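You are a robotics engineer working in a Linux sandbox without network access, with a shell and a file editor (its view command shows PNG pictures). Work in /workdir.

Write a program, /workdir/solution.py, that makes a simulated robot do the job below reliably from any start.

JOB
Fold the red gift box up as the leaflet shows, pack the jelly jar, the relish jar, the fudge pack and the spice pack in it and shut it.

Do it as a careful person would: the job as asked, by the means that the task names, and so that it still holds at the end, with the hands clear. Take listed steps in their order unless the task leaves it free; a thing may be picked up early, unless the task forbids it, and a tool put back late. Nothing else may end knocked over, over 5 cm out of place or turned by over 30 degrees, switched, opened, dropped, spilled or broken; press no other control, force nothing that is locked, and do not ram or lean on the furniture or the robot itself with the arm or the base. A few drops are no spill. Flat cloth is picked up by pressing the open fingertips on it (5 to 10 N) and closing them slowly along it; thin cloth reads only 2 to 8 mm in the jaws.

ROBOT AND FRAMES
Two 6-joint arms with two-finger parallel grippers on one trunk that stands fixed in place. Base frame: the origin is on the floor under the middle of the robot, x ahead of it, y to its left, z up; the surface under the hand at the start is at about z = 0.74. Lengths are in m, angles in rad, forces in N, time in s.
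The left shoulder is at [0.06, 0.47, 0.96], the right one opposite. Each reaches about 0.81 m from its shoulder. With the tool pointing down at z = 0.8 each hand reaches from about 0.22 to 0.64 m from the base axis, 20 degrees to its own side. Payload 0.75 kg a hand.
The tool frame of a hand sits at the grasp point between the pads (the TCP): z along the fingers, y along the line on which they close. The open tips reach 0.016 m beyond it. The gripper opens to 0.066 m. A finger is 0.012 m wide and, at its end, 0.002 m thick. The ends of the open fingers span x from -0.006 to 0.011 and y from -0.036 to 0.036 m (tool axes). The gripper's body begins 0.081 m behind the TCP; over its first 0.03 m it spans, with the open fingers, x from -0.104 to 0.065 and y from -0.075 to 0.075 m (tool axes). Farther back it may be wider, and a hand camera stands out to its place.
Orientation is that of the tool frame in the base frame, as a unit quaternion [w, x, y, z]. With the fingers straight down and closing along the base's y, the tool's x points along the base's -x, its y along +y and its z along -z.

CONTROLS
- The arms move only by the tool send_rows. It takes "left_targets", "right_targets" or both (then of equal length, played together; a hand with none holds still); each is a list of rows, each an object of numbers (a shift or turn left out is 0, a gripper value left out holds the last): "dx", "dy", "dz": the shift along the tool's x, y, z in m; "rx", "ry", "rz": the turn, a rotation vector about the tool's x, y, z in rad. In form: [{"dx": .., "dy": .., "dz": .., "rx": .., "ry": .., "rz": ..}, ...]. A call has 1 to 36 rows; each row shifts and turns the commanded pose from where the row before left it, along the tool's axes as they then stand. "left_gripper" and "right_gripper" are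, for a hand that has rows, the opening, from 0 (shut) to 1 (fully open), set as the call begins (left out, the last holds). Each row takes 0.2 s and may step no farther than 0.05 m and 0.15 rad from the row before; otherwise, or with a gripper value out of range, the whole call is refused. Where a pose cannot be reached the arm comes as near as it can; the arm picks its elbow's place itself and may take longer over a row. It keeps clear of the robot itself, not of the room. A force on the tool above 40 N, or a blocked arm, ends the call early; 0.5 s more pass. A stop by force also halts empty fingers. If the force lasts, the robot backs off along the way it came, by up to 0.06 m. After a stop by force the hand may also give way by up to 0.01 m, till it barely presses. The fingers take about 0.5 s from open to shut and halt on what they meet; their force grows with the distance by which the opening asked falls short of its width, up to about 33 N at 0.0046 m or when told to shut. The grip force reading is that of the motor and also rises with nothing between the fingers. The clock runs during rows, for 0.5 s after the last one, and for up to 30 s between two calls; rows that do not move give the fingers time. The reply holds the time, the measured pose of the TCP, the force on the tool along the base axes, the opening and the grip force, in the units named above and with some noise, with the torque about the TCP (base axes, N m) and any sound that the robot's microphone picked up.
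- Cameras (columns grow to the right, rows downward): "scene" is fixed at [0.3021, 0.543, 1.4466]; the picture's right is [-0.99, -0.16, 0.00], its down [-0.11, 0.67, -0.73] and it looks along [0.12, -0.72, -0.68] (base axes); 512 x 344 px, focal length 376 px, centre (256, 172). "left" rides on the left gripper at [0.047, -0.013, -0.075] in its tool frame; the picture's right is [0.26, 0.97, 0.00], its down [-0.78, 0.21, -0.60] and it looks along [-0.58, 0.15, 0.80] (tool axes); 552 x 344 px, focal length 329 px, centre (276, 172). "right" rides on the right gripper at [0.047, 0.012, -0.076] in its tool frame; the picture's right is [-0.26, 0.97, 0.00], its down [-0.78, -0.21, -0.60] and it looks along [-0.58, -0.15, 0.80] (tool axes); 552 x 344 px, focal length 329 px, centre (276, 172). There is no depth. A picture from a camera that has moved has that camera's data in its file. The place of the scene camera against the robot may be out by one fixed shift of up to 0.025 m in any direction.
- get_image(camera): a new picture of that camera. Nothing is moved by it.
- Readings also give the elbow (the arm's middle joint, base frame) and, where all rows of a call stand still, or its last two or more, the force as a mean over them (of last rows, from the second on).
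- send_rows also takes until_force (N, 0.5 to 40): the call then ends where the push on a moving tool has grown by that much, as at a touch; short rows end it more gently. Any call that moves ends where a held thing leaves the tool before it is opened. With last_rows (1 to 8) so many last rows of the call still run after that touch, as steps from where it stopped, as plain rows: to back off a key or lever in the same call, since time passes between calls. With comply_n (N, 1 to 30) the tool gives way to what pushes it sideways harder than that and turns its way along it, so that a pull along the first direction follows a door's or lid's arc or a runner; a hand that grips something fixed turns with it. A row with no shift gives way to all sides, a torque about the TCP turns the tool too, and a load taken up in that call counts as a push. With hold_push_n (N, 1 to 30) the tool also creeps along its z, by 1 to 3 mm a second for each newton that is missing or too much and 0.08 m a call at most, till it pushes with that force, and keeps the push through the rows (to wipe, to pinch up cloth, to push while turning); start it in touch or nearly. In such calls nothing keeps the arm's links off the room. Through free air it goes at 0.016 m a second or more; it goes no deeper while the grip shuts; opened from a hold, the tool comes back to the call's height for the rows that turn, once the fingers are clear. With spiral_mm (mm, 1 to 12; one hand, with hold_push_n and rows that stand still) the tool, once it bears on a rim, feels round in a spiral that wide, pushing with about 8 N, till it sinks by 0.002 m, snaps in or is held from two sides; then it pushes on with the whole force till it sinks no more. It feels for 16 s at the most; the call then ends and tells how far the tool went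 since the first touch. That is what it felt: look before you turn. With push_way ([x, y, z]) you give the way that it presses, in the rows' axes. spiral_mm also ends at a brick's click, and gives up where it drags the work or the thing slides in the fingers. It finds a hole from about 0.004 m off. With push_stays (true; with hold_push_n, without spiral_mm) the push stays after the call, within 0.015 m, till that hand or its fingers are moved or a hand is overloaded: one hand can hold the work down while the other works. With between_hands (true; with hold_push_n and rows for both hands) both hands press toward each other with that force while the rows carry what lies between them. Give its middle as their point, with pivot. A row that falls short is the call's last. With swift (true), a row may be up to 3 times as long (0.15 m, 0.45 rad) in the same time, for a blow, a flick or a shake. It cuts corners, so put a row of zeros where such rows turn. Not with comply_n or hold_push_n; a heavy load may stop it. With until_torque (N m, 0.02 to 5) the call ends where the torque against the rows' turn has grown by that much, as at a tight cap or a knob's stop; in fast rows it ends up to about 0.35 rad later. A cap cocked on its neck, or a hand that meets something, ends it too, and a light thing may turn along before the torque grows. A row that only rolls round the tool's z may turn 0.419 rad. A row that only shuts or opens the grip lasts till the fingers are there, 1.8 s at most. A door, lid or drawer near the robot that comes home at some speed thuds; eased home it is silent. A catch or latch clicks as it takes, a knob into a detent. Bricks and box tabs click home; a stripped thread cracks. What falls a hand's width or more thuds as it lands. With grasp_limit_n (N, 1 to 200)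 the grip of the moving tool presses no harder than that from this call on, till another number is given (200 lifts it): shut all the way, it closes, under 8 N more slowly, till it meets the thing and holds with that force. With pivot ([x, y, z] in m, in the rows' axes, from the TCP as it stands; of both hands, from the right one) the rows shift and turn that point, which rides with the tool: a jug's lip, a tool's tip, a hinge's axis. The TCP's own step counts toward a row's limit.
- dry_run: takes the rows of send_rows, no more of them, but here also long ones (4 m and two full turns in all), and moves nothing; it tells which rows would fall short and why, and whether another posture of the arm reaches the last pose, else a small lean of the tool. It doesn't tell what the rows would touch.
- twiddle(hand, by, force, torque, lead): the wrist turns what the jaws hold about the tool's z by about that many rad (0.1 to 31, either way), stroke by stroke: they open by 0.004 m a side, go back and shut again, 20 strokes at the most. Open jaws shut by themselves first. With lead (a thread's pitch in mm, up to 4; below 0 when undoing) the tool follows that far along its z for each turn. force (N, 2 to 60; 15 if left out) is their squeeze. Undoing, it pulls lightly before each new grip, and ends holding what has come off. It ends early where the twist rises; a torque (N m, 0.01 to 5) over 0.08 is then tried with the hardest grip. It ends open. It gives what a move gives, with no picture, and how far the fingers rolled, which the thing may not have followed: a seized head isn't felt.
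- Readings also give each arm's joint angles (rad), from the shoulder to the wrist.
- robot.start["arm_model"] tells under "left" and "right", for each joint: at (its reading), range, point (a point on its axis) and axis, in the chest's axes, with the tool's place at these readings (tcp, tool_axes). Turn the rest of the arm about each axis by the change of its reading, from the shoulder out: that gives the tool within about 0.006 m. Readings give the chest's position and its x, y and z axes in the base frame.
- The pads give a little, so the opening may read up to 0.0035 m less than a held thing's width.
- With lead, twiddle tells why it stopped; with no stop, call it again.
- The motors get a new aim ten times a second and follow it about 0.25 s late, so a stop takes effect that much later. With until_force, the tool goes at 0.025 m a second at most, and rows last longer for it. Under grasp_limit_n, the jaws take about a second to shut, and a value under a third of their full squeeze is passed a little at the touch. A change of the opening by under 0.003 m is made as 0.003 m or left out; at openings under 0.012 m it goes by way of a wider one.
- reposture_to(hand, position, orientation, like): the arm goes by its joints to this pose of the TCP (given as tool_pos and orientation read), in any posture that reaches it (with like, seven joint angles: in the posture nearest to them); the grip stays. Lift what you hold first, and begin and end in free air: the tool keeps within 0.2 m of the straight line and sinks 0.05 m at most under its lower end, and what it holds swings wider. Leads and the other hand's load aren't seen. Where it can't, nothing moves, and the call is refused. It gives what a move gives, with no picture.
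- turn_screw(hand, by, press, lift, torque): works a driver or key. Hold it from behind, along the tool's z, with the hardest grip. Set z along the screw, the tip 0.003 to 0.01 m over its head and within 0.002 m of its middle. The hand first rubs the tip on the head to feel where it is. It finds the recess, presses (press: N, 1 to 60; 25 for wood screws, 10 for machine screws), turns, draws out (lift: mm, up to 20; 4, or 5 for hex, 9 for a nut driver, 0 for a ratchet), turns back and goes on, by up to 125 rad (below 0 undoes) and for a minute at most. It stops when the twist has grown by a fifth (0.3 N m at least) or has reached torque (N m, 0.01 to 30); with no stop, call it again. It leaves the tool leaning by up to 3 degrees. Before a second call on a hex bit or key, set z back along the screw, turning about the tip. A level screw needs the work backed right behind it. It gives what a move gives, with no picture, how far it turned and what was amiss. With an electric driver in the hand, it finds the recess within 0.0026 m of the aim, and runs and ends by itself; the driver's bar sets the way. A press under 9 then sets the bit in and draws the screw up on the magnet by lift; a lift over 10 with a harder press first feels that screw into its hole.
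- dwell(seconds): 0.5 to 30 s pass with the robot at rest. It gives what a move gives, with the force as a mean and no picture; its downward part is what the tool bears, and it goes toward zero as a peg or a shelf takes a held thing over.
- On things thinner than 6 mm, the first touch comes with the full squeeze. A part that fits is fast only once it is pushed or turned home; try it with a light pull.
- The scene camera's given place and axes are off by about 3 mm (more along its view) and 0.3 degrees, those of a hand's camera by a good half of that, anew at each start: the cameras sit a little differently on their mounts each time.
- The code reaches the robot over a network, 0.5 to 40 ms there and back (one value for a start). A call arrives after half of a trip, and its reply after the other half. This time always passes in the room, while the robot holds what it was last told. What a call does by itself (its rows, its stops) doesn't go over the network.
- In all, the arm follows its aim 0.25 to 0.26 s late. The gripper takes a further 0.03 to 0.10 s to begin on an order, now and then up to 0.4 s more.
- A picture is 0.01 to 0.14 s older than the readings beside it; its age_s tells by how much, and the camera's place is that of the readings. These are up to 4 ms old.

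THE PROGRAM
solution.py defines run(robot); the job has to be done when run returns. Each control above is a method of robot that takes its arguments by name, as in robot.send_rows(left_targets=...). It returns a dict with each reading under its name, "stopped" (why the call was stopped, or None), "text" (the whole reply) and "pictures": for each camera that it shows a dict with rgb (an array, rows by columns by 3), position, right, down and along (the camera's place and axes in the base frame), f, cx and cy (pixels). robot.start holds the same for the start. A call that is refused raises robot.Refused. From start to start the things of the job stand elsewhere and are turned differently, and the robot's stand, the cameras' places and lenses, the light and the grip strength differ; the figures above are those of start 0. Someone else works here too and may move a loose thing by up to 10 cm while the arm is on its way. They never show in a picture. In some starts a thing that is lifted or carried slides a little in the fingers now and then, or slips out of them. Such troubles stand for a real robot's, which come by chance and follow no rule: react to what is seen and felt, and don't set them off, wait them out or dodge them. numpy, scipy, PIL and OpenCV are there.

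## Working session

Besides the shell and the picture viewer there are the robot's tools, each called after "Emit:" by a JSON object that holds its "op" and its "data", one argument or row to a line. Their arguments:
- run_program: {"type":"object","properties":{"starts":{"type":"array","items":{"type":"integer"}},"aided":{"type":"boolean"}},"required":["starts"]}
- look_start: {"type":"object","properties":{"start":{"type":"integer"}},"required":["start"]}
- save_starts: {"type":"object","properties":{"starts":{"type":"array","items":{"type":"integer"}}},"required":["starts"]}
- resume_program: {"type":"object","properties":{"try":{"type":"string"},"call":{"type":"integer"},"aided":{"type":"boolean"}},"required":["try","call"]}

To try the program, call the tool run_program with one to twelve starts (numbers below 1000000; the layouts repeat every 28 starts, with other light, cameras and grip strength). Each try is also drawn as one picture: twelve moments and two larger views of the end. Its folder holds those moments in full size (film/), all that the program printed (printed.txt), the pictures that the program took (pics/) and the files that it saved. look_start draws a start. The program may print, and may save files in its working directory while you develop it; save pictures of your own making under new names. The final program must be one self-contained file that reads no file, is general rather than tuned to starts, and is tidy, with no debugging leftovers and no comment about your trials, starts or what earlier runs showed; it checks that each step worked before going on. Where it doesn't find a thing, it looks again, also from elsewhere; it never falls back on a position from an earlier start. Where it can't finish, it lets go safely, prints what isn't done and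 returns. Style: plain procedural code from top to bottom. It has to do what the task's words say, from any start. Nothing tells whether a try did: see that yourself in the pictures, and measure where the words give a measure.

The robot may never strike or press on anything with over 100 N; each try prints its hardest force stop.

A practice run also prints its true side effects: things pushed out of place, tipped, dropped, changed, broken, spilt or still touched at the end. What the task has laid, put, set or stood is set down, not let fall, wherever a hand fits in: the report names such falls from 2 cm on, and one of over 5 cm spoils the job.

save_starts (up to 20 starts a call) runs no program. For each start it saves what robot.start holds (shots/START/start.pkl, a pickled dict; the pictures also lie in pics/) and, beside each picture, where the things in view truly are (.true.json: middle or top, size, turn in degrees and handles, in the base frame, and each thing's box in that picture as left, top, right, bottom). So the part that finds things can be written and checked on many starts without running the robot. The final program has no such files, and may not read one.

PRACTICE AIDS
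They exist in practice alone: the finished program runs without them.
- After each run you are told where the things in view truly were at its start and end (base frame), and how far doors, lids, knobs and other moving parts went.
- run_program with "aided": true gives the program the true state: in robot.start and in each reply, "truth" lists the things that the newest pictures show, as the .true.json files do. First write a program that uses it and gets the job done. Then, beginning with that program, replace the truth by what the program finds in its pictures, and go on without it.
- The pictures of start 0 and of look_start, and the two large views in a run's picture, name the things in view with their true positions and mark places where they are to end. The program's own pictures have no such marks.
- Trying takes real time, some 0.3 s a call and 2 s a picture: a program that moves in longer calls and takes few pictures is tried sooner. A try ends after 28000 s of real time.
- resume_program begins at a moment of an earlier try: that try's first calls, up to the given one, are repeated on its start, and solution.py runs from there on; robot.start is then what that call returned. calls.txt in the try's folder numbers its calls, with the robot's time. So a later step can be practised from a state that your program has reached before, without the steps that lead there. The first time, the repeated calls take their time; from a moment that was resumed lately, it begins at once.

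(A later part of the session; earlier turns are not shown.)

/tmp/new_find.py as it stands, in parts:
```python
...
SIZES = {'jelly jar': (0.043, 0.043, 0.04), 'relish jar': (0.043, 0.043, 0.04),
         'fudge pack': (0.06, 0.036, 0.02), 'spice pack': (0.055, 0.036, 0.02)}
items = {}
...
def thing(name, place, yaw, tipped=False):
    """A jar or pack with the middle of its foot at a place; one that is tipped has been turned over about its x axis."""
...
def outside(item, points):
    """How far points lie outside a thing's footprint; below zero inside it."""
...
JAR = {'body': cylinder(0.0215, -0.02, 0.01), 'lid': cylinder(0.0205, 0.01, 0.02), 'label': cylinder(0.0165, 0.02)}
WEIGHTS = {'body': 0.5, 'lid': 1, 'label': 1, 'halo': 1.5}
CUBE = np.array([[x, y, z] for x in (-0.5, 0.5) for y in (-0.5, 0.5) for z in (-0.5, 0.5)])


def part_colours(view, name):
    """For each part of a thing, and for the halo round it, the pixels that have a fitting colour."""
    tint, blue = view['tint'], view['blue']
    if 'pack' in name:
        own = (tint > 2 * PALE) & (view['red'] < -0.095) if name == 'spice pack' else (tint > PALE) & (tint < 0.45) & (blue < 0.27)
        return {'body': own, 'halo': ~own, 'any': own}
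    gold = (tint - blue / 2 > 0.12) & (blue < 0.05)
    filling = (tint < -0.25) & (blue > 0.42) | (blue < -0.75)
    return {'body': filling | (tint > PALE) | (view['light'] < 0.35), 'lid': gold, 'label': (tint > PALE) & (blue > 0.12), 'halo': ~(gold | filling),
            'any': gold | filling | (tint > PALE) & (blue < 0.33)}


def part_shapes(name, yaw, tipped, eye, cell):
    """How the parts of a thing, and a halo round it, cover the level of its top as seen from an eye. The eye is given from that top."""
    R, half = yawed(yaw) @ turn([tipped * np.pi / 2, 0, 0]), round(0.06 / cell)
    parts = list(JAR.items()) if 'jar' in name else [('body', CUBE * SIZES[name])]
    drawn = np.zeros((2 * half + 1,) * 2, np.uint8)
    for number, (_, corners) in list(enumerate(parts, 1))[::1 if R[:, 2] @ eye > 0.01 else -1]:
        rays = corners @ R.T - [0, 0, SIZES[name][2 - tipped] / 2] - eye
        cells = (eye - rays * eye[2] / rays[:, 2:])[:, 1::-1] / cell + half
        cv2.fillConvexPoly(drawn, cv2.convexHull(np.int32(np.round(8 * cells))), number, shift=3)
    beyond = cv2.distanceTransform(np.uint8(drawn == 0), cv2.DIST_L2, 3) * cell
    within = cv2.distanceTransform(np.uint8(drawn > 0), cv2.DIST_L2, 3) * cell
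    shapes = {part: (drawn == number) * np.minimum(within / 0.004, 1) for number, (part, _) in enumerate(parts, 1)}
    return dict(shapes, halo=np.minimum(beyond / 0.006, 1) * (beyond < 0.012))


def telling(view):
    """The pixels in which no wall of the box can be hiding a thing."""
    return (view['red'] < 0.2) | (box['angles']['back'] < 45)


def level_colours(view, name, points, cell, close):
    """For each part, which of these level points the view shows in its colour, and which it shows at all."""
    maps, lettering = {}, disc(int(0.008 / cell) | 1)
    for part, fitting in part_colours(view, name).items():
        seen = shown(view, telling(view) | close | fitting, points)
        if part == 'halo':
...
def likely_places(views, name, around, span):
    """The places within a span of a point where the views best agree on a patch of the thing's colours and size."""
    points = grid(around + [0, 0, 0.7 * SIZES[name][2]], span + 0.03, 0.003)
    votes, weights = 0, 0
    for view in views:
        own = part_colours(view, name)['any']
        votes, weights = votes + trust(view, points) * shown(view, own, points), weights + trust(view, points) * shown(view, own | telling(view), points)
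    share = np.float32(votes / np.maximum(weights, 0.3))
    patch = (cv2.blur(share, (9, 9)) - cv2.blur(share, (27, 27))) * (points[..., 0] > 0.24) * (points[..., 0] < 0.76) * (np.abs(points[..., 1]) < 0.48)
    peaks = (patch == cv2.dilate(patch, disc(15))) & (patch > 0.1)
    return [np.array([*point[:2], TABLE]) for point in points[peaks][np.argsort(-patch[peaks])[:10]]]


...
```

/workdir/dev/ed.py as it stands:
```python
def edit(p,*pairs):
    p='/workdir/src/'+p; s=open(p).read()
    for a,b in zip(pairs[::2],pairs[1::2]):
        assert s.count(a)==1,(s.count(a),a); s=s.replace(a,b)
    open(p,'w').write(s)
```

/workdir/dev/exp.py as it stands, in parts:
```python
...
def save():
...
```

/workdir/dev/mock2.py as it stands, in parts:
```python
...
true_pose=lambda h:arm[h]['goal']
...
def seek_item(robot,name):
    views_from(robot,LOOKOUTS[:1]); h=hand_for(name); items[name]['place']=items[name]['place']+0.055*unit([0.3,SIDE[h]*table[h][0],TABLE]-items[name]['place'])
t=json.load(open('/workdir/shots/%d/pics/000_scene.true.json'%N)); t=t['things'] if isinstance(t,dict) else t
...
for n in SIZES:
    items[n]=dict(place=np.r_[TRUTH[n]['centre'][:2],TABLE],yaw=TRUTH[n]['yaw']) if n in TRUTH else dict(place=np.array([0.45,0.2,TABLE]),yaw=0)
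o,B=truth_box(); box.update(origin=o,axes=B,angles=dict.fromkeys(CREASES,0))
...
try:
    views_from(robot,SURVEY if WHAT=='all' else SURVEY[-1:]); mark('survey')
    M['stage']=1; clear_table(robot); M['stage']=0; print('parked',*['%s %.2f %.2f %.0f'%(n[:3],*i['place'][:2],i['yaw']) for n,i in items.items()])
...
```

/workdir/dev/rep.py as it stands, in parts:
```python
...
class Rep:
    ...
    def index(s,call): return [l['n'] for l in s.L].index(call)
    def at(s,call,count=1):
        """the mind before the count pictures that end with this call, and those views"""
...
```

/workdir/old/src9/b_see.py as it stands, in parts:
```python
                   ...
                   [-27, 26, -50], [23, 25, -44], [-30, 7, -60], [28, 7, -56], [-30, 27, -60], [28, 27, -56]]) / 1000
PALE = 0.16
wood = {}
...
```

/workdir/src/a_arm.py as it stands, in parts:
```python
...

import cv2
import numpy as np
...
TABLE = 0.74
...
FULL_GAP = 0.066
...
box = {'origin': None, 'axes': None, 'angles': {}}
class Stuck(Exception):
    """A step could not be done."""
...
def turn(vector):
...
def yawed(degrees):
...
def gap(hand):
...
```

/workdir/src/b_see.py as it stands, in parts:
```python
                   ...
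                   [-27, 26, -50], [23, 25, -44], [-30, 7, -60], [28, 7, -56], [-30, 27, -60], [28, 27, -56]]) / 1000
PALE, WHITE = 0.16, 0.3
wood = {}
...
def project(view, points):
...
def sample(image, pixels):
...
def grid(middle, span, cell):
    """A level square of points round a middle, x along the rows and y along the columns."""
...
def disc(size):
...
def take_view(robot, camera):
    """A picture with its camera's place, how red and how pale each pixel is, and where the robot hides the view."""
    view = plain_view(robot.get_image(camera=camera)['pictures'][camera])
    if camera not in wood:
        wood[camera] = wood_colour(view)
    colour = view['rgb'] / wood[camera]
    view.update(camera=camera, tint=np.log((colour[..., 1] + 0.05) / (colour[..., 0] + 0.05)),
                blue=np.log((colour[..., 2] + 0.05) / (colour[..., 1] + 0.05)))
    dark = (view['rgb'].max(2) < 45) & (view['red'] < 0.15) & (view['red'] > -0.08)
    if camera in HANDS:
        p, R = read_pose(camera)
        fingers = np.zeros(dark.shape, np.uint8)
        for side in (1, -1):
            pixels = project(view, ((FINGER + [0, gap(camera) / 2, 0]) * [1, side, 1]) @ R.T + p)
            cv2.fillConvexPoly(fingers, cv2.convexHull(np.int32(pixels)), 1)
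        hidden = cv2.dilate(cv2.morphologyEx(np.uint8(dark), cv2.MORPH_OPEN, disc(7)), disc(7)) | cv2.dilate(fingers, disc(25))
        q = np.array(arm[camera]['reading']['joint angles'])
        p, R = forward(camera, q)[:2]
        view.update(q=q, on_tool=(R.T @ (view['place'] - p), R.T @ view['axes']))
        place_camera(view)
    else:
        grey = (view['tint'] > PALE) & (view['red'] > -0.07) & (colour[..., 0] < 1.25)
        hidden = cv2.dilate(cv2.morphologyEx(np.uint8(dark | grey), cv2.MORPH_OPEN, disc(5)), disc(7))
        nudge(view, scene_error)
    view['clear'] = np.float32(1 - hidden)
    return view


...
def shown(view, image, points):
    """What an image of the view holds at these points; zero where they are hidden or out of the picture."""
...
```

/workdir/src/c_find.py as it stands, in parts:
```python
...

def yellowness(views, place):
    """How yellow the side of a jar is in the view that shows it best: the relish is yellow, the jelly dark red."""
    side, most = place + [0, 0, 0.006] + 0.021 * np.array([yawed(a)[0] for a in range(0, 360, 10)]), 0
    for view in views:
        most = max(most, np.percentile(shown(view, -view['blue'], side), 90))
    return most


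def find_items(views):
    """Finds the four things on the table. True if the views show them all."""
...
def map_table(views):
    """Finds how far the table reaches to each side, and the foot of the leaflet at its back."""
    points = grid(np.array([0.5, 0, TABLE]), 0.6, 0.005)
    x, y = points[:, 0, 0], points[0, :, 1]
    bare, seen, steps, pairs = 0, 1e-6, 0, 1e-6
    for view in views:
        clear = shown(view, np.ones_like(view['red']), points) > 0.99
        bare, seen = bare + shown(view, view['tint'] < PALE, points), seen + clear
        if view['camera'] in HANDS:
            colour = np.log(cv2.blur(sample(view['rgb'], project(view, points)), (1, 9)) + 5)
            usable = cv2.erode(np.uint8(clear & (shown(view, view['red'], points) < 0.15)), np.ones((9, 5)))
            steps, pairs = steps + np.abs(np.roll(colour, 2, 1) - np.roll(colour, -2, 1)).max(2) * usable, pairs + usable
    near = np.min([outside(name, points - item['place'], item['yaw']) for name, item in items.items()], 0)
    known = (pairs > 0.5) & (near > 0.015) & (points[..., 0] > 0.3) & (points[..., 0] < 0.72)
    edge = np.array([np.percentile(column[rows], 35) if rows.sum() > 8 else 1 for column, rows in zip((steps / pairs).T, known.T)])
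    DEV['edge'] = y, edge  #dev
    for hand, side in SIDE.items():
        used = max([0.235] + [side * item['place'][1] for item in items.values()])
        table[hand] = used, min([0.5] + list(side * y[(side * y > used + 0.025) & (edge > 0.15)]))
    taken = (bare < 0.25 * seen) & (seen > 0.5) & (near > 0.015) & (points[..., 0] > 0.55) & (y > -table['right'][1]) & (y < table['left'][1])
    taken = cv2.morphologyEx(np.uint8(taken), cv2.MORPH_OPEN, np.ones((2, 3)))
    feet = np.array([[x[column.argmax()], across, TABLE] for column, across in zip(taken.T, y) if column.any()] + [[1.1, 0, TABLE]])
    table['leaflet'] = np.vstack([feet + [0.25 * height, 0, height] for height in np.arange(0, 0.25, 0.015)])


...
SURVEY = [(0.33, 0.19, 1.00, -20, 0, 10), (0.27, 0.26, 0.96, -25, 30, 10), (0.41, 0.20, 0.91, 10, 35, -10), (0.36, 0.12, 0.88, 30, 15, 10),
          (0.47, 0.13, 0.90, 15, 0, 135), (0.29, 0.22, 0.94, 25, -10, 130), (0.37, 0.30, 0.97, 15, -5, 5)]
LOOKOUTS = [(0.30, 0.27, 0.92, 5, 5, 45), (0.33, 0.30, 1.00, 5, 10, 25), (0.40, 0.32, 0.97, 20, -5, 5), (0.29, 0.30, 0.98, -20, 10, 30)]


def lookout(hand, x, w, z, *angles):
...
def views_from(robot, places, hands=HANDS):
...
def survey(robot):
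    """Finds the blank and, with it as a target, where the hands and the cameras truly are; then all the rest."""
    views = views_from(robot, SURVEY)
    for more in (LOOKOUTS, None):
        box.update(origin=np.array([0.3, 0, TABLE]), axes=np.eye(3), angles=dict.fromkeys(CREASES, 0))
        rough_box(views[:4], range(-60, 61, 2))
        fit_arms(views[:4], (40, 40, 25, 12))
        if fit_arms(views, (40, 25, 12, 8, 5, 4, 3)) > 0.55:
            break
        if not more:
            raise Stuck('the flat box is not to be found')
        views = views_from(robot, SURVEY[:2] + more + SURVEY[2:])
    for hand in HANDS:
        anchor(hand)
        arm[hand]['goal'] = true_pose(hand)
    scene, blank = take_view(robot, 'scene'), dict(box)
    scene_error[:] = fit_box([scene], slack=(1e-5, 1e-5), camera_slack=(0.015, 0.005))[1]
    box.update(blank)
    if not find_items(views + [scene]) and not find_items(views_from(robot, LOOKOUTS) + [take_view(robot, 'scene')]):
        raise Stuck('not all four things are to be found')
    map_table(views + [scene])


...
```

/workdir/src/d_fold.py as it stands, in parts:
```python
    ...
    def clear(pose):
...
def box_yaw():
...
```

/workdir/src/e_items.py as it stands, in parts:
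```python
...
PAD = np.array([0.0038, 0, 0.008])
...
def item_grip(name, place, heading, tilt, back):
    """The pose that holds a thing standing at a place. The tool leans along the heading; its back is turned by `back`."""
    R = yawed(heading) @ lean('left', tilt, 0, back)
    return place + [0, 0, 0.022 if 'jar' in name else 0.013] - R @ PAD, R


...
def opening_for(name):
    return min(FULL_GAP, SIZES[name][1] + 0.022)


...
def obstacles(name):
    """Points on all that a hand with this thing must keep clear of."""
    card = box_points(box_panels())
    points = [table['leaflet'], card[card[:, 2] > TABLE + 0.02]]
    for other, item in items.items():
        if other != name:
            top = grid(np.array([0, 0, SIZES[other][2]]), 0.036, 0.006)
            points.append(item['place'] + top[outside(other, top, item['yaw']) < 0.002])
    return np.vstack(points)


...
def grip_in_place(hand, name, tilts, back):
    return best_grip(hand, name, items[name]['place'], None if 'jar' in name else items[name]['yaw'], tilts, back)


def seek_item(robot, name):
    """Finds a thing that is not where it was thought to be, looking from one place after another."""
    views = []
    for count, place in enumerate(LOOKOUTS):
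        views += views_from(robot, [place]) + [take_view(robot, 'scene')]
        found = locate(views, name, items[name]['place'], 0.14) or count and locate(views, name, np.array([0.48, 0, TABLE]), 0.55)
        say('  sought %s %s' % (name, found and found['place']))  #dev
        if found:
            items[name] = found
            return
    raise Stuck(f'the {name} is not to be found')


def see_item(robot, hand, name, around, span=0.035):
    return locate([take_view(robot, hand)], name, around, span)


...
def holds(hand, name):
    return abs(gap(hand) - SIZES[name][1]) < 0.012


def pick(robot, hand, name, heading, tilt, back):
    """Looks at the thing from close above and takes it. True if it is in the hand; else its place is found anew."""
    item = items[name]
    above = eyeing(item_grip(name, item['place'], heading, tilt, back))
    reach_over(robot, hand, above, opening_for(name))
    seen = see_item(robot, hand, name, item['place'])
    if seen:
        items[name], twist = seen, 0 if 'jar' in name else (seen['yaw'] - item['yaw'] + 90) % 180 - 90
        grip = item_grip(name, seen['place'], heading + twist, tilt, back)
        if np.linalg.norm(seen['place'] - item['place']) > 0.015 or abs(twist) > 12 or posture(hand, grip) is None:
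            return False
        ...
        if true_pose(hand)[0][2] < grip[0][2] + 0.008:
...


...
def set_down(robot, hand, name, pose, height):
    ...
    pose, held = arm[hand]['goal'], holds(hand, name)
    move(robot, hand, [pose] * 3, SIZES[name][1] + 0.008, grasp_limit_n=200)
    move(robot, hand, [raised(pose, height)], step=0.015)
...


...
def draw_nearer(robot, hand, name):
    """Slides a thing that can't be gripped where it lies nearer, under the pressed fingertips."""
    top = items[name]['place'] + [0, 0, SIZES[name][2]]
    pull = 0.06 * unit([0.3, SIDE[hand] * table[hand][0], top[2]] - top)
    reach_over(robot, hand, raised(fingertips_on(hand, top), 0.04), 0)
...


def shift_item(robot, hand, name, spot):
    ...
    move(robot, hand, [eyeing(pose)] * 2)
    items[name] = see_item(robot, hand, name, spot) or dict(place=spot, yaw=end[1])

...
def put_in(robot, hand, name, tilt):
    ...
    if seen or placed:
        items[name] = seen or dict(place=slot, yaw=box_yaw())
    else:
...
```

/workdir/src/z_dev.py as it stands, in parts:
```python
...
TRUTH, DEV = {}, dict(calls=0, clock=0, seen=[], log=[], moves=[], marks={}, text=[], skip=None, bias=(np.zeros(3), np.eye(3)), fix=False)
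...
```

```bash
cd /workdir; sed -i 's/cv2.blur(share, (9, 9)) - cv2.blur(share, (27, 27))/cv2.GaussianBlur(share, (0, 0), 3) - cv2.GaussianBlur(share, (0, 0), 9)/; s/disc(15))) & (patch > 0.1)/disc(13))) \& (patch > 0.08)/' /tmp/new_find.py
ls -d runs/054* runs/044* | xargs -n1 basename | OMP_NUM_THREADS=1 xargs -P 2 -n1 python3 /tmp/e1.py 2>&1 | tail -30 | cut -c4- | sed 's/ it[0-9.]*//; s/ it[0-9.]*//; s/ bg[0-9.]*//'; python3 /tmp/e2.py 044_start24:rel 054_start18:rel 054_start22:jel 054_start17:fud 044_start6:fud 054_start13:fud 054_start14:fud
```

```text
_start1 | jel 0.74 #7  3mm | rel 0.94 #2  1mm bg0.54 | fud 0.99 #0  1mm   4 it0.00 bg0.80  4s
_start0 | jel 0.81 #1  2mm | rel 0.88 #0  3mm bg0.35 | fud 0.99 #1  2mm  -4 it0.69 bg0.79  4s
_start12 | jel 0.80 #1  3mm | rel 0.88 #3  0mm bg0.38 | fud 0.99 #1  3mm  -1 it0.00 bg0.79  3s
_start10 | jel 0.82 #0  1mm | rel 0.83 #4  4mm bg0.41 | fud 0.99 #1  1mm   2 it0.84 bg0.72  4s
_start16 | jel 0.87 #5  5mm | rel 0.89 #4  0mm bg0.33 | fud 0.99 #1  5mm  -5 it0.00 bg0.76  4s
_start19 | jel 0.84 #0  4mm | rel 0.92 #4  3mm bg0.37 | fud 1.00 #0  2mm   0 it0.89 bg0.75  4s
_start2 | jel 0.85 #1  3mm | rel 0.83 #0  1mm bg0.38 | fud 1.00 #2  2mm  -2 it0.84 bg0.74  5s
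_start24 | jel 0.78 #3  6mm | rel -- bg0.37 | fud 0.99 #1  8mm  -5 it0.71 bg0.71  5s
_start27 | jel 0.85 #1  5mm | rel 0.94 #3  1mm bg0.34 | fud 1.01 #0  3mm  -4 it0.82 bg0.74  4s
_start5 | jel 0.84 #5  5mm | rel 0.47 #0  7mm bg0.38 | fud 1.00 #1  7mm   0 it0.80 bg0.77  4s
_start6 | jel 0.85 #0  3mm | rel 0.89 #4  2mm bg0.35 | fud 0.99 #0  4mm  -4 it0.00 bg0.81  4s
_start8 | jel 0.75 #0  3mm | rel 0.88 #3  4mm bg0.38 | fud 1.01 #0  3mm   1 it0.89 bg0.70  4s
_start13 | jel 0.79 #3  1mm | rel 0.91 #1  5mm bg0.41 | fud 1.00 #1  2mm  -1 it0.77 bg0.80  4s
_start11 | jel 0.84 #5  1mm | rel 0.85 #1  1mm bg0.34 | fud 0.99 #3  1mm   5 it0.80 bg0.75  5s
_start14 | jel 0.83 #0  4mm | rel 0.90 #3  1mm bg0.43 | fud 0.95 #0  3mm   2 it0.82 bg0.81  4s
_start15 | jel 0.74 #5  3mm | rel 0.84 #2  1mm bg0.38 | fud 0.95 #1  5mm   2 it0.77 bg0.86  4s
_start17 | jel 0.81 #5  4mm | rel 0.87 #3  2mm bg0.39 | fud 0.88 #5  2mm  -1 it0.75 bg0.74  4s
_start18 | jel 0.53 #5 11mm | rel 0.51 #4  2mm bg0.36 | fud 0.99 #1  4mm   3 it0.65 bg0.77  4s
_start20 | jel 0.35 #8  3mm | rel 0.90 #0  2mm bg0.44 | fud 0.98 #0  3mm   1 it0.73 bg0.73  4s
_start21 | jel 0.79 #5  2mm | rel 0.88 #0  2mm bg0.56 | fud 0.98 #1  1mm  -4 it0.72 bg0.76  4s
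_start22 | jel 0.71 #8  1mm | rel 0.45 #0  4mm bg0.44 | fud 0.89 #2  7mm   7 it0.79 bg0.78  4s
_start4 | jel 0.77 #0  2mm | rel 0.89 #1  3mm bg0.38 | fud 0.98 #0  2mm   6 it0.79 bg0.77  5s
_start7 | jel 0.81 #3  3mm | rel 0.92 #2  0mm bg0.36 | fud 1.00 #1  3mm   1 it0.76 bg0.80  4s
_start9 | jel 0.82 #1  2mm | rel 0.88 #0  4mm bg0.49 | fud 0.99 #1  1mm  -5 it0.85 bg0.79  5s
044_start24 relish jar 0.67 bo0.44 li0.29 la1.01 ha1.02 [ 0.3  -0.24  0.74]
054_start18 relish jar 0.53 bo0.14 li0.43 la0.45 ha1.01 [ 0.41 -0.35  0.74]
054_start22 jelly jar 0.72 bo0.60 li0.33 la1.01 ha1.02 [0.3  0.18 0.74]
054_start17 fudge pack 0.75 bo0.30 ha1.01 [ 0.49 -0.21  0.74]
044_start6 fudge pack 0.81 bo0.41 ha1.01 [ 0.77 -0.2   0.74]
054_start13 fudge pack 0.8 bo0.46 ha0.96 [ 0.49 -0.35  0.74]
054_start14 fudge pack 0.82 bo0.44 ha1.01 [0.37 0.25 0.74]
```

View /workdir/v/a.png

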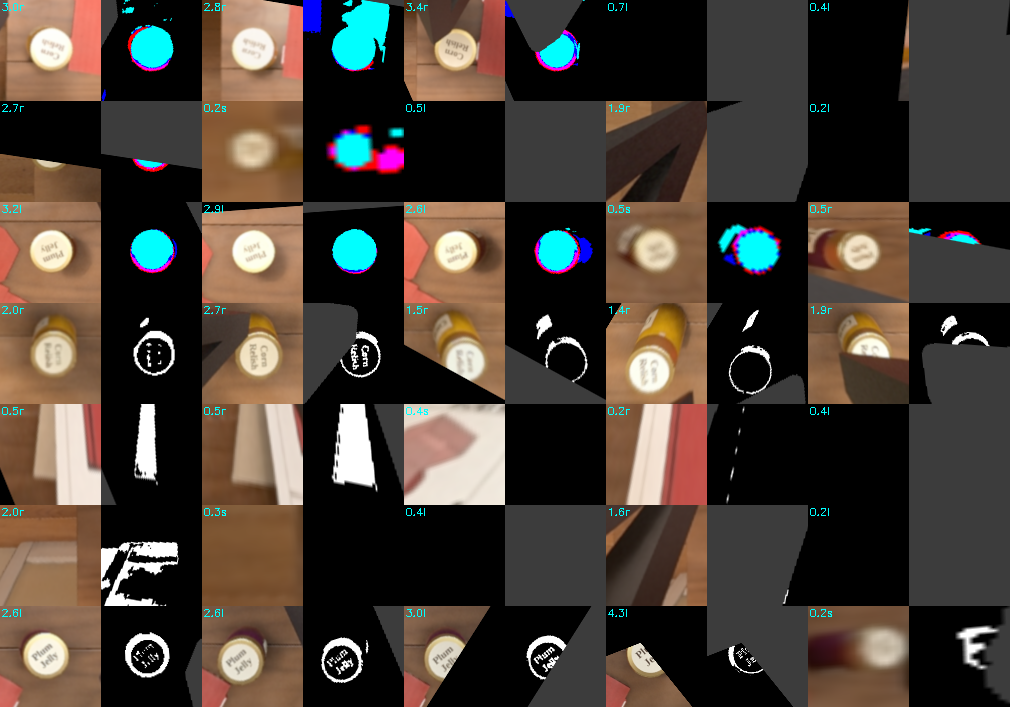

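```bash
cd /workdir; python3 - <<'E'
s=open('/tmp/new_find.py').read()
a=s.index("WEIGHTS = "); 
s=s[:a]+'''CUBE = np.array([[x, y, z] for x in (-0.5, 0.5) for y in (-0.5, 0.5) for z in (-0.5, 0.5)])


def part_colours(view, name):
    """How well each pixel's colour fits each part of a thing, and the thing as a whole. White may be glare, or the leaflet."""
    if name not in view:
        tint, blue, pale = view['tint'], view['blue'], view['tint'] > PALE
        if name == 'spice pack':
            parts = dict.fromkeys(('body', 'edge', 'whole'), (tint > 2 * PALE) & (view['red'] < -0.095))
        elif name == 'fudge pack':
            cream = pale & (tint < 0.45) & (blue < 0.27)
            parts = dict(body=np.maximum(cream, pale / 2), edge=cream, whole=np.maximum(cream, pale / 2))
        else:
            gold, filling = (tint - blue / 2 > 0.12) & (blue < 0.05), (tint < -0.25) & (blue > 0.42) | (blue < -0.75)
            parts = dict(body=filling | pale | (view['light'] < 0.35), lid=gold, label=pale & (blue > 0.12), edge=gold | filling,
                         whole=np.maximum(gold | filling | pale & (blue < 0.33), pale / 2))
        view[name] = {part: np.float32(fit) for part, fit in parts.items()}
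    return view[name]


def part_shapes(name, yaw, tipped, eye, cell):
    """How a thing's parts, and the strip outside its edge, cover the level of its top as seen from an eye, given from that top."""
    R, half = yawed(yaw) @ turn([tipped * np.pi / 2, 0, 0]), round(0.06 / cell)
    parts = list(JAR.items()) if 'jar' in name else [('body', CUBE * SIZES[name])]
    drawn = np.zeros((2 * half + 1,) * 2, np.uint8)
    for number, (_, corners) in list(enumerate(parts, 1))[::1 if R[:, 2] @ eye > 0.01 else -1]:
        rays = corners @ R.T - [0, 0, SIZES[name][2 - tipped] / 2] - eye
        cells = (eye - rays * eye[2] / rays[:, 2:])[:, 1::-1] / cell + half
        cv2.fillConvexPoly(drawn, cv2.convexHull(np.int32(np.round(8 * cells))), number, shift=3)
    beyond, within = (cv2.distanceTransform(np.uint8(mask), cv2.DIST_L2, 3) * cell for mask in (drawn == 0, drawn > 0))
    shapes = {part: (drawn == number) * np.minimum(within / 0.004, 1) for number, (part, _) in enumerate(parts, 1)}
    return dict(shapes, edge=np.minimum(beyond / 0.006, 1) * (beyond < 0.012))


def telling(view):
    """The pixels in which no wall of the box can be hiding a thing."""
    return (view['red'] < 0.2) | (box['angles']['back'] < 45)


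def level_colours(view, name, points, cell, close):
    """For each part: at which of some level points the view agrees with it, and which it shows at all."""
    maps, seen = {}, shown(view, telling(view) | close, points)
    for part, fit in part_colours(view, name).items():
        hit = cv2.morphologyEx(shown(view, fit, points), cv2.MORPH_CLOSE, disc(1 if part == 'lid' else int(0.008 / cell) | 1))
        maps[part] = np.maximum(seen - hit, 0) if part == 'edge' else hit, np.maximum(seen, hit)
    return maps


def trust(view, points):
    return (view['place'][2] - points[..., 2]) ** 2 / np.linalg.norm(points - view['place'], axis=-1) ** 3


def match(views, name, around, span, tipped):
    """(score, thing) for the yaw, and the place within a span of a point, at which the views look most like the thing."""
    close = len(views) == 1
    cell, top = 0.001 if close else 0.002, around + [0, 0, SIZES[name][2 - tipped]]
    places = grid(around, span, cell)
    maps = [(view, level_colours(view, name, grid(top, span + 0.06, cell), cell, close)) for view in views]
    maps = [(view, colours) for view, colours in maps if colours['body'][1].mean() > 0.05]
    allowed = np.all([outside(item, places) > 0.008 for other, item in items.items() if other != name], 0)
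    yaws = range(0, 180, 3 if close else 9) if 'pack' in name else range(0, 360, 8 if close else 20) if tipped else [0]
    found = [(0, None)]
    for yaw in yaws if maps else ():
        hits, seen, areas = defaultdict(float), defaultdict(float), defaultdict(float)
        for view, colours in maps:
            for part, shape in part_shapes(name, yaw, tipped, view['place'] - top, cell).items():
                weighted = np.float32(shape * cell ** 2 * (1 if close else trust(view, top)))
                hits[part] += cv2.matchTemplate(colours[part][0], weighted, cv2.TM_CCORR)
                seen[part] += cv2.matchTemplate(colours[part][1], weighted, cv2.TM_CCORR)
                areas[part] += shape.sum() * cell ** 2 / len(maps) + 1e-9
        shares = [0.02 + np.maximum(hits[part], 0) / np.maximum(seen[part], area * (0.4 if close else 1.3)) for part, area in areas.items()]
        weights = [min(area / (0.0012 if part == 'body' else 0.0003), 1) for part, area in areas.items()]
        scores = allowed * np.exp(np.average(np.log(shares), 0, weights))
        found.append((scores.max(), thing(name, places.reshape(-1, 3)[scores.argmax()], yaw, tipped)))
        found[-1][1]['parts'] = ' '.join('%s%.2f' % (p[:2], s.ravel()[scores.argmax()]) for p, s in zip(areas, shares))  #dev
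    return max(found, key=lambda pair: pair[0])


def likely_places(views, name, around, span):
    """The places within a span of a point where the views best agree on a patch of the thing's colours and size."""
    points = grid(around + [0, 0, 0.7 * SIZES[name][2]], span + 0.03, 0.003)
    votes = sum(trust(view, points) * shown(view, part_colours(view, name)['whole'], points) for view in views)
    weights = sum(trust(view, points) * shown(view, telling(view), points) for view in views)
    share = np.float32(np.minimum(votes / np.maximum(weights, 0.6), 1))
    patch = cv2.GaussianBlur(share, (0, 0), 3) - cv2.GaussianBlur(share, (0, 0), 9)
    peaks = (patch == cv2.dilate(patch, disc(11))) & (patch > 0.06) & (np.abs(points - [0.49, 0, 0])[..., :2] < [0.25, 0.47]).all(-1)
    return [np.array([*point[:2], TABLE]) for point in points[peaks][np.argsort(-patch[peaks])[:16]]]


def best_match(name, found):
    """The thing of the best of some matches; None if that is not good enough."""
    DEV['found'] = found; DEV['score'] = max([0] + [f[0] for f in found])  #dev
    return max([(0.6 if 'jar' in name else 0.78, None)] + found, key=lambda pair: pair[0])[1]


def locate(views, name, around, span, stances=(False,)):
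    """Finds a thing on the table, within a span of a point; None if the views don't show it."""
    return best_match(name, [match(views, name, place, 0.018, tipped) for place in likely_places(views, name, around, span) for tipped in stances])
'''
open('/tmp/new_find.py','w').write(s)
E
ls -d runs/054* runs/044* | xargs -n1 basename | OMP_NUM_THREADS=1 xargs -P 2 -n1 python3 /tmp/e1.py 2>&1 | tail -30 | cut -c4- | sed 's/ it[0-9.]*//; s/ it[0-9.]*//; s/ bg[0-9.]*//'
```

```text
_start0 | jel 0.79 #1  1mm | rel 0.87 #0  3mm bg0.35 | fud 0.98 #1  2mm  -4 it0.74 bg0.79  5s
_start1 | jel 0.72 #6  3mm | rel 0.93 #0  1mm bg0.61 | fud 0.96 #1  0mm  -5 it0.76 bg0.80  6s
_start10 | jel 0.79 #0  1mm | rel 0.80 #4  4mm bg0.44 | fud 0.98 #1  1mm   2 it0.75 bg0.78  6s
_start12 | jel 0.77 #0  3mm | rel 0.86 #2  1mm bg0.48 | fud 0.99 #0  3mm  -1 it0.75 bg0.79  6s
_start16 | jel 0.85 #4  5mm | rel 0.86 #5  1mm bg0.35 | fud 0.98 #1  5mm  -5 it0.75 bg0.77  7s
_start19 | jel 0.82 #0  4mm | rel 0.91 #4  3mm bg0.52 | fud 0.99 #1  2mm   0 it0.82 bg0.72  6s
_start2 | jel 0.83 #1  3mm | rel 0.81 #0  1mm bg0.35 | fud 0.99 #2  2mm  -2 it0.75 bg0.80  6s
_start24 | jel 0.74 #2  6mm | rel 0.64 #4  2mm bg0.34 | fud 0.98 #1  7mm   4 it0.73 bg0.75  7s
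_start5 | jel 0.80 #4  5mm | rel 0.42 #5  6mm bg0.35 | fud 0.98 #1  8mm   0 it0.81 bg0.80  6s
_start27 | jel 0.82 #1  5mm | rel 0.93 #3  1mm bg0.35 | fud 1.00 #0  3mm  -4 it0.76 bg0.80  7s
_start8 | jel 0.69 #0  3mm | rel 0.86 #3  4mm bg0.48 | fud 1.00 #0  3mm   1 it0.84 bg0.77  7s
_start6 | jel 0.83 #0  3mm | rel 0.89 #4  2mm bg0.41 | fud 0.98 #0  3mm  -4 it0.74 bg0.77  7s
_start11 | jel 0.80 #6  1mm | rel 0.82 #1  1mm bg0.32 | fud 0.97 #3  1mm  -4 it0.63 bg0.72  5s
_start13 | jel 0.75 #4  1mm | rel 0.89 #1  5mm bg0.41 | fud 0.99 #1  1mm  -1 it0.75 bg0.76  6s
_start14 | jel 0.82 #0  4mm | rel 0.87 #3  1mm bg0.43 | fud 0.93 #0  3mm   2 it0.78 bg0.82  4s
_start15 | jel 0.80 #5  4mm | rel 0.84 #1  2mm bg0.40 | fud 0.95 #2  4mm   2 it0.79 bg0.86  7s
_start17 | jel 0.78 #6  4mm | rel 0.84 #4  1mm bg0.34 | fud 0.88 #0  2mm  -1 it0.73 bg0.81  6s
_start18 | jel 0.77 #4  4mm | rel 0.42 #9  2mm bg0.35 | fud 0.98 #0  2mm   3 it0.74 bg0.78  7s
_start20 | jel 0.30 #7  3mm | rel 0.88 #4  2mm bg0.40 | fud 0.98 #0  2mm   1 it0.75 bg0.75  6s
_start21 | jel 0.76 #4  2mm | rel 0.87 #0  2mm bg0.57 | fud 0.97 #0  1mm  -4 it0.74 bg0.79  5s
_start22 | jel 0.68 #5  3mm | rel 0.41 #0  3mm bg0.38 | fud 0.96 #1  2mm  -2 it0.74 bg0.73  6s
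_start4 | jel 0.75 #0  2mm | rel 0.88 #1  2mm bg0.36 | fud 0.96 #0  2mm   6 it0.73 bg0.78  7s
_start7 | jel 0.78 #3  3mm | rel 0.90 #2  0mm bg0.35 | fud 1.00 #1  2mm   1 it0.77 bg0.83  7s
_start9 | jel 0.80 #1  2mm | rel 0.87 #0  5mm bg0.47 | fud 0.97 #0  2mm   4 it0.77 bg0.72  6s
```

```bash
cd /workdir; head -20 src/a_arm.py; python3 - <<'E'
exec(open('/workdir/dev/ed.py').read())
s=open('src/c_find.py').read()
new=open('/tmp/new_find.py').read().replace("0.6 if 'jar' in name else 0.78","0.6 if 'jar' in name else 0.82").replace("scores = allowed * np.exp","scores = allowed * (1 - 0.05 * tipped) * np.exp")
open('src/c_find.py','w').write(new+'\n\n'+s[s.index('def yellowness'):])
edit('c_find.py',"outside(name, points - item['place'], item['yaw']) for name, item in items.items()","outside(item, points) for item in items.values()",
"""LOOKOUTS = [(0.30, 0.27, 0.92, 5, 5, 45), (0.33, 0.30, 1.00, 5, 10, 25), (0.40, 0.32, 0.97, 20, -5, 5), (0.29, 0.30, 0.98, -20, 10, 30)]
""","""LOOKOUTS = [(0.30, 0.27, 0.92, 5, 5, 45), (0.33, 0.30, 1.00, 5, 10, 25), (0.40, 0.32, 0.97, 20, -5, 5), (0.29, 0.30, 0.98, -20, 10, 30)]
SEARCH = [(0.39, 0.35, 1.03, -15, 0, 30), (0.40, 0.33, 1.01, -10, -20, 25), (0.27, 0.36, 1.03, -10, 10, 50), *LOOKOUTS]
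""",
"""    if not find_items(views + [scene]) and not find_items(views_from(robot, LOOKOUTS) + [take_view(robot, 'scene')]):
        raise Stuck('not all four things are to be found')
    map_table(views + [scene])
""","""    for places in (SEARCH[:4], SEARCH[4:]):
        views += views_from(robot, places) + [take_view(robot, 'scene')]
        if find_items(views + [scene]):
            map_table(views + [scene])
            return
    raise Stuck('not all four things are to be found')
""")
edit('b_see.py',"PALE, WHITE = 0.16, 0.3","PALE = 0.16","    view.update(camera=camera, tint=","    view.update(camera=camera, light=colour.mean(2), tint=",
"how red and how pale each pixel is","the colour of each pixel")
edit('e_items.py',"0.022 if 'jar' in name else 0.013] - R @ PAD","0.022 if items[name]['size'][2] > 0.03 else 0.013] - R @ PAD",
"min(FULL_GAP, SIZES[name][1] + 0.022)","min(FULL_GAP, items[name]['size'][1] + 0.022)",
"""            top = grid(np.array([0, 0, SIZES[other][2]]), 0.036, 0.006)
            points.append(item['place'] + top[outside(other, top, item['yaw']) < 0.002])""",
"""            top = grid(item['place'] + [0, 0, item['size'][2]], 0.036, 0.006)
            points.append(top[outside(item, top) < 0.002])""",
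"None if 'jar' in name else items[name]['yaw']","None if items[name]['round'] else items[name]['yaw']",
"""    for count, place in enumerate(LOOKOUTS):
        views += views_from(robot, [place]) + [take_view(robot, 'scene')]
        found = locate(views, name, items[name]['place'], 0.14) or count and locate(views, name, np.array([0.48, 0, TABLE]), 0.55)
""","""    for count, places in enumerate((SEARCH[3:0:-1], SEARCH[:1] + SEARCH[4:])):
        views += views_from(robot, places) + [take_view(robot, 'scene')]
        found = locate(views, name, items[name]['place'], 0.55 if count else 0.15, (False, True))
""",
"    return locate([take_view(robot, hand)], name, around, span)","""    views = [take_view(robot, hand)]
    return best_match(name, [match(views, name, around, span, tipped) for tipped in (False, True)])""",
"abs(gap(hand) - SIZES[name][1])","abs(gap(hand) - items[name]['size'][1])",
"0 if 'jar' in name else (seen['yaw']","0 if seen['round'] else (seen['yaw']",
"> 0.015 or abs(twist) > 12 or posture","> 0.015 or seen['tipped'] != item['tipped'] or abs(twist) > 12 or posture",
"[pose] * 3, SIZES[name][1] + 0.008","[pose] * 3, items[name]['size'][1] + 0.008",
"[0, 0, SIZES[name][2]]\n    pull","[0, 0, items[name]['size'][2]]\n    pull",
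"or dict(place=spot, yaw=end[1])","or dict(items[name], place=spot, yaw=end[1])",
"seen or dict(place=slot, yaw=box_yaw())","seen or dict(items[name], place=slot, yaw=box_yaw())")
edit('a_arm.py',"import cv2","from collections import defaultdict\n\nimport cv2")
s=open('dev/mock2.py').read()
s=s.replace("items[n]=dict(place=np.r_[TRUTH[n]['centre'][:2],TABLE],yaw=TRUTH[n]['yaw']) if n in TRUTH else dict(place=np.array([0.45,0.2,TABLE]),yaw=0)","items[n]=thing(n,np.r_[TRUTH[n]['centre'][:2],TABLE],TRUTH[n]['yaw']) if n in TRUTH else thing(n,np.array([0.45,0.2,TABLE]),0)")
s=s.replace("views_from(robot,SURVEY if WHAT=='all' else SURVEY[-1:])","views_from(robot,SURVEY+SEARCH[:4] if WHAT=='all' else SEARCH[3:4])").replace("views_from(robot,LOOKOUTS[:1]); h=hand_for","views_from(robot,SEARCH[3:0:-1]); h=hand_for")
open('dev/mock2.py','w').write(s)
E
grep -n "def item_error" -A4 src/z_dev.py | cut -c1-250
cat > /tmp/e4.py <<'E'
exec(open('/workdir/dev/rep.py').read())
R=[]
for run in sorted(glob.glob('/workdir/runs/'+sys.argv[1])):
    r=Rep(run.split('/')[-1])
    for c in [l['n'] for l in r.L if 'see_item' in l['by']]:
        v=r.at(c)[0]
        name=min(SIZES,key=lambda n:np.linalg.norm(TRUTH[n]['centre']-true_pose(v['camera'])[0]))
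        t=TRUTH[name]; foot=np.array(t['centre'])+DEV['bias'][0]-[0,0,SIZES[name][2]/2]
        if not(np.linalg.norm(TRUTH[name]['centre']-true_pose(v['camera'])[0])<0.13 and name in DEV['seen']): continue
        items.clear(); t0=time.time(); (sc,it),(s2,i2)=[match([v],name,foot+[0.004,-0.003,0],0.035,k) for k in (False,True)]
        R.append((run[-7:],c,name,sc,s2,(it['place']-foot)[:2]*1000,it['parts'],i2['parts'],time.time()-t0))
for name in SIZES:
    X=[x for x in R if x[2]==name]
    print(name,len(X),'score',np.percentile([x[3] for x in X],[0,5,25,50]).round(2),'tipped',np.percentile([x[4] for x in X],[50,95,100]).round(2),'err',np.percentile([np.hypot(*x[5]) for x in X],[50,90,100]).round(1),'t %.1f'%np.mean([x[-1] for x in X]))
for x in R:
    if x[3]<(0.7 if 'jar' in x[2] else 0.86) or x[4]>x[3]-0.05: print(*x[:3],'%.2f %.2f'%x[3:5],*x[5:8])
E
python3 /tmp/e4.py "054*"
cat > /tmp/e5.py <<'E'
exec(open('/workdir/dev/rep.py').read())
r=Rep('054_start18'); V=r.at(333,9)
for n in items: items[n]=thing(n,items[n]['place'],items[n]['yaw'])
for k in (3,6,9):
    t0=time.time(); f=locate(V[:k],'jelly jar',items['jelly jar']['place'],0.15,(False,True)); print(f,time.time()-t0)
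    print([(round(float(s),2),i['tipped'],i['place'][:2].round(3).tolist(),i['yaw'],i['parts']) for s,i in sorted(DEV['found'],key=lambda f:-f[0])[:3]])
print(TRUTH['jelly jar'])
E
python3 /tmp/e5.py
```

```text
"""Folds the roll-end gift box, packs two jars and two packs in it and shuts it.

Box frame: the origin is under the middle of the floor, u points to the lid, v to the left, z up.
Moves for one hand are written with w, the distance toward that hand's own side, so they serve both.
"""
import re

import cv2
import numpy as np
from scipy.spatial import cKDTree
from scipy.spatial.transform import Rotation

HANDS = ('left', 'right')
SIDE = {'left': 1, 'right': -1}
OTHER = {'left': 'right', 'right': 'left'}
TABLE = 0.74
JOINTS = [0, 1, 3, 4, 5, 6]
FRICTION_LAG = np.array([2.8, 12, 0, 6, 2.8, 3, 3.3]) / 1000
STIFFNESS = np.array([70, 315, 300, 60, 115, 30])
FULL_GAP = 0.066
79:def item_error(name, it):
80-    t = TRUTH[name]
81-    return np.round(np.r_[(it['place'] - DEV['bias'][0] - t['centre'])[:2] * 1000, 0 if 'jar' in name else (it['yaw'] - t['yaw'] + 90) % 180 - 90], 1)
82-_measure, _survey, _see_item, _run = measure, survey, see_item, run
83-def measure(*a):
jelly jar 51 score [0.82 0.83 0.9  0.92] tipped [0.78 0.81 0.82] err [ 2.2  7.8 20.2] t 0.4
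relish jar 44 score [0.48 0.81 0.89 0.93] tipped [0.82 0.88 0.89] err [ 2.   5.  43.8] t 0.4
fudge pack 41 score [0.48 0.91 0.97 1.01] tipped [0.86 0.91 0.92] err [ 2.2  5.  36.7] t 0.6
spice pack 35 score [0.92 0.99 1.01 1.01] tipped [0.87 0.92 0.94] err [1.4 4.5 5.8] t 0.6
start14 373 fudge pack 0.81 0.84 [-17.  10.] bo0.65 ed1.02 bo0.79 ed0.99
start17 311 jelly jar 0.83 0.80 [1. 0.] bo0.02 li0.56 la1.00 ed0.99 bo1.01 li0.56 la0.02 ed0.99
start20 34 relish jar 0.48 0.76 [ 39. -20.] bo0.25 li0.42 la0.35 ed0.76 bo0.82 li0.82 la0.02 ed0.77
start21 34 relish jar 0.89 0.87 [0. 2.] bo0.78 li0.89 la0.94 ed0.86 bo0.99 li0.95 la0.02 ed0.83
start21 329 relish jar 0.89 0.89 [0. 2.] bo0.81 li0.87 la0.96 ed0.87 bo1.01 li1.00 la0.02 ed0.82
start22 64 fudge pack 0.48 0.50 [36.  7.] bo0.23 ed0.99 bo0.27 ed0.96
None 0.9530155658721924
[(0.36, True, [0.572, 0.223], 60, 'bo0.59 li0.15 la0.02 ed0.61'), (0.25, False, [0.572, 0.221], 0, 'bo0.53 li0.09 la0.14 ed0.60'), (0.18, True, [0.732, 0.103], 160, 'bo0.39 li0.02 la0.42 ed0.44')]
None 1.6459040641784668
[(0.59, True, [0.571, 0.223], 60, 'bo0.77 li0.31 la0.02 ed0.99'), (0.44, False, [0.573, 0.221], 0, 'bo0.63 li0.20 la0.29 ed1.00'), (0.36, False, [0.742, 0.094], 0, 'bo0.90 li0.02 la0.93 ed1.02')]
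None 2.1308882236480713
[(0.56, True, [0.568, 0.221], 60, 'bo0.62 li0.34 la0.02 ed0.98'), (0.44, False, [0.574, 0.221], 0, 'bo0.59 li0.22 la0.30 ed1.01'), (0.36, False, [0.736, 0.079], 0, 'bo0.90 li0.02 la0.93 ed1.02')]
{'name': 'jelly jar', 'centre': [0.577, 0.229, 0.762], 'size': [0.043, 0.043, 0.04], 'yaw': 7.0, 'tilt': 90, 'foot_top_z': [0.733, 0.79]}
```

```bash
cd /workdir; python3 - <<'E'
exec(open('/workdir/dev/ed.py').read())
edit('c_find.py',"parts = dict(body=filling | pale | (view['light'] < 0.35), lid=gold,","parts = dict(body=np.maximum(filling | (tint < -0.15) & (view['light'] < 0.5), pale / 2), lid=gold,")
E
cat >> /tmp/e5.py <<'E'
P=grid(np.array([0.577,0.229,0.77]),0.05,0.0005); row=[]
for v in V:
    if shown(v,np.ones_like(v['red']),P)[70:130,70:130].mean()<0.2: continue
    C=part_colours(v,'jelly jar'); im=np.uint8(255*(np.clip(sample(v['rgb'],project(v,P)),0,255)/255)**.7)
    b=np.dstack([255*shown(v,C['lid'],P),255*shown(v,C['label'],P),255*shown(v,C['body'],P)])+60*(1-shown(v,np.ones_like(v['red']),P))[...,None]
    S=part_shapes('jelly jar',7,True,v['place']-[0.577,0.229,0.783],0.0005); m=np.dstack([255*S['lid'],255*S['label']+90*S['edge'],255*S['body']])[20:-20,20:-20]
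    row.append(np.vstack([im,np.uint8(np.clip(b,0,255)),np.uint8(m)]))
Image.fromarray(np.hstack(row)).save('/workdir/v/a.png')
E
python3 /tmp/e5.py | head -6
```

```text
None 0.8860311508178711
[(0.34, True, [0.574, 0.223], 60, 'bo0.50 li0.15 la0.02 ed0.61'), (0.24, False, [0.572, 0.221], 0, 'bo0.43 li0.09 la0.14 ed0.60'), (0.16, False, [0.734, 0.103], 0, 'bo0.17 li0.02 la0.41 ed0.45')]
None 1.5419719219207764
[(0.56, True, [0.571, 0.223], 60, 'bo0.67 li0.31 la0.02 ed0.99'), (0.42, False, [0.573, 0.221], 0, 'bo0.53 li0.20 la0.29 ed1.00'), (0.31, False, [0.742, 0.094], 0, 'bo0.46 li0.02 la0.93 ed1.02')]
None 2.0211410522460938
[(0.53, True, [0.57, 0.223], 60, 'bo0.59 li0.30 la0.02 ed0.99'), (0.43, False, [0.574, 0.221], 0, 'bo0.52 li0.22 la0.30 ed1.01'), (0.31, False, [0.736, 0.079], 0, 'bo0.46 li0.02 la0.93 ed1.02')]
```

View /workdir/v/a.png

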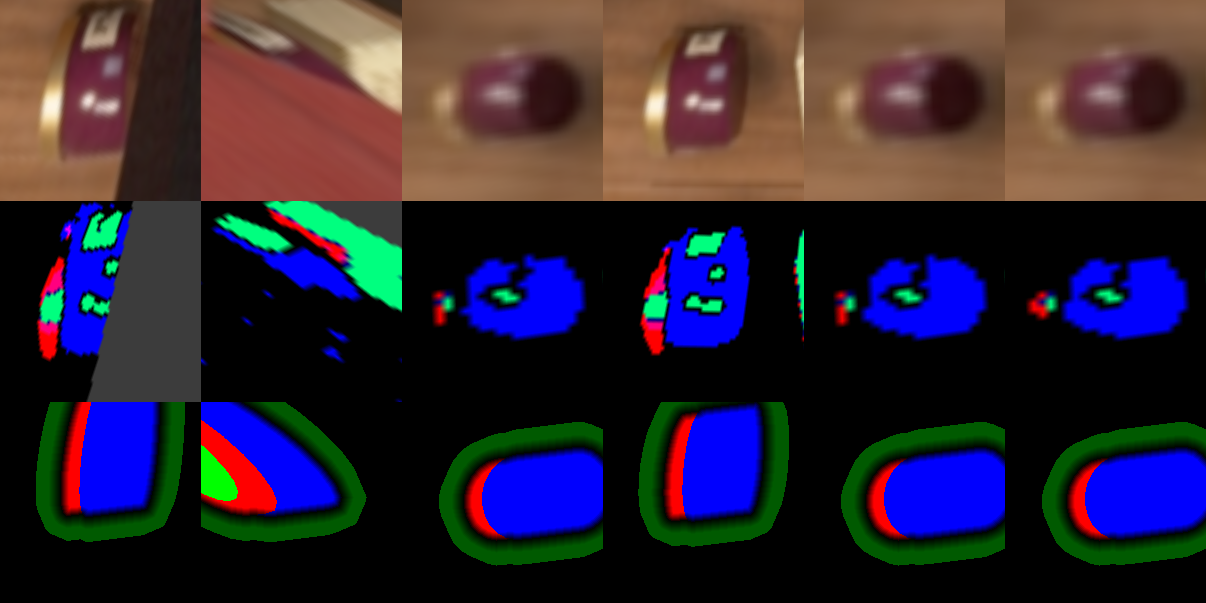

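```bash
cd /workdir; python3 - <<'E'
exec(open('/workdir/dev/ed.py').read())
edit('c_find.py',"weights = [min(area / (0.0012 if part == 'body' else 0.0003), 1) for part, area in areas.items()]",
"weights = [min(area / 0.0012, 1) if part == 'body' else dict(lid=0.5, label=0).get(part, 1) if tipped else 1 for part, area in areas.items()]")
E
python3 /tmp/e5.py | head -6;  python3 /tmp/e4.py "054*"; python3 dev/mk.py dev; for n in 15 20; do python3 dev/mock2.py $n items | cut -c1-200 | grep -v took; done
```

```text
None 0.8396615982055664
[(0.45, True, [0.576, 0.223], 0, 'bo0.55 li0.22 la0.02 ed0.62'), (0.24, False, [0.572, 0.221], 0, 'bo0.43 li0.09 la0.14 ed0.60'), (0.18, True, [0.724, 0.103], 240, 'bo0.23 li0.02 la0.24 ed0.45')]
{'place': array([0.58, 0.22, 0.74]), 'yaw': 20, 'tipped': True, 'round': False, 'size': array([0.04, 0.04, 0.04]), 'parts': 'bo0.81 li0.42 la0.02 ed1.01'} 1.5043954849243164
[(0.74, True, [0.581, 0.225], 20, 'bo0.81 li0.42 la0.02 ed1.01'), (0.42, False, [0.573, 0.221], 0, 'bo0.53 li0.20 la0.29 ed1.00'), (0.36, True, [0.553, 0.3], 220, 'bo0.36 li0.06 la0.02 ed0.99')]
{'place': array([0.58, 0.22, 0.74]), 'yaw': 0, 'tipped': True, 'round': False, 'size': array([0.04, 0.04, 0.04]), 'parts': 'bo0.82 li0.38 la0.02 ed1.01'} 2.0400373935699463
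[(0.73, True, [0.58, 0.223], 0, 'bo0.82 li0.38 la0.02 ed1.01'), (0.43, False, [0.574, 0.221], 0, 'bo0.52 li0.22 la0.30 ed1.01'), (0.35, True, [0.553, 0.3], 220, 'bo0.36 li0.06 la0.02 ed0.99')]
jelly jar 51 score [0.79 0.82 0.88 0.91] tipped [0.67 0.77 0.78] err [ 2.2  7.8 20.2] t 0.4
relish jar 44 score [0.46 0.8  0.89 0.93] tipped [0.7  0.74 0.75] err [ 2.1  5.  43.8] t 0.4
fudge pack 41 score [0.48 0.91 0.97 1.01] tipped [0.86 0.91 0.92] err [ 2.2  5.  36.7] t 0.5
spice pack 35 score [0.92 0.99 1.01 1.01] tipped [0.87 0.92 0.94] err [1.4 4.5 5.8] t 0.5
start14 373 fudge pack 0.81 0.84 [-17.  10.] bo0.65 ed1.02 bo0.79 ed0.99
start20 34 relish jar 0.46 0.60 [ 39. -20.] bo0.02 li0.42 la0.35 ed0.76 bo0.43 li0.78 la0.02 ed0.77
start22 64 fudge pack 0.48 0.50 [36.  7.] bo0.23 ed0.99 bo0.27 ed0.96
start 15 [ 0.276 -0.062] 7 jel 0.53 0.24 rel 0.43 -0.24 fud 0.59 0.14 spi 0.40 -0.33
2s == survey
   ? clear_table>shift_item>pick 9 rows l lim1/ 5@7
   ? clear_table>shift_item>pick 5 rows l lim1/ 5@0
   ? clear_table>shift_item>carry 15 rows l lim1/ 8@0
start 20 [0.293 0.033] -27 jel 0.37 0.30 rel 0.58 -0.22 fud 0.50 0.35 spi 0.40 -0.24
2s == surveyTraceback (most recent call last):
  File "/workdir/dev/mock2.py", line 90, in <module>
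    M['stage']=1; clear_table(robot); M['stage']=0; print('parked',*['%s %.2f %.2f %.0f'%(n[:3],*i['place'][:2],i['yaw']) for n,i in items.items()])
                  ~~~~~~~~~~~^^^^^^^
  File "<string>", line 1792, in <lambda>
  File "<string>", line 1533, in clear_table
  File "<string>", line 1488, in shift_item
  File "<string>", line 1380, in grip_in_place
  File "<string>", line 1364, in best_grip
  File "<string>", line 1337, in obstacles
KeyError: 'size'
Traceback (most recent call last):
  File "/workdir/dev/mock2.py", line 90, in <module>
    M['stage']=1; clear_table(robot); M['stage']=0; print('parked',*['%s %.2f %.2f %.0f'%(n[:3],*i['place'][:2],i['yaw']) for n,i in items.items()])
                  ~~~~~~~~~~~^^^^^^^
  File "<string>", line 1792, in <lambda>
  File "<string>", line 1533, in clear_table
  File "<string>", line 1488, in shift_item
  File "<string>", line 1380, in grip_in_place
  File "<string>", line 1364, in best_grip
  File "<string>", line 1337, in obstacles
KeyError: 'size'
```

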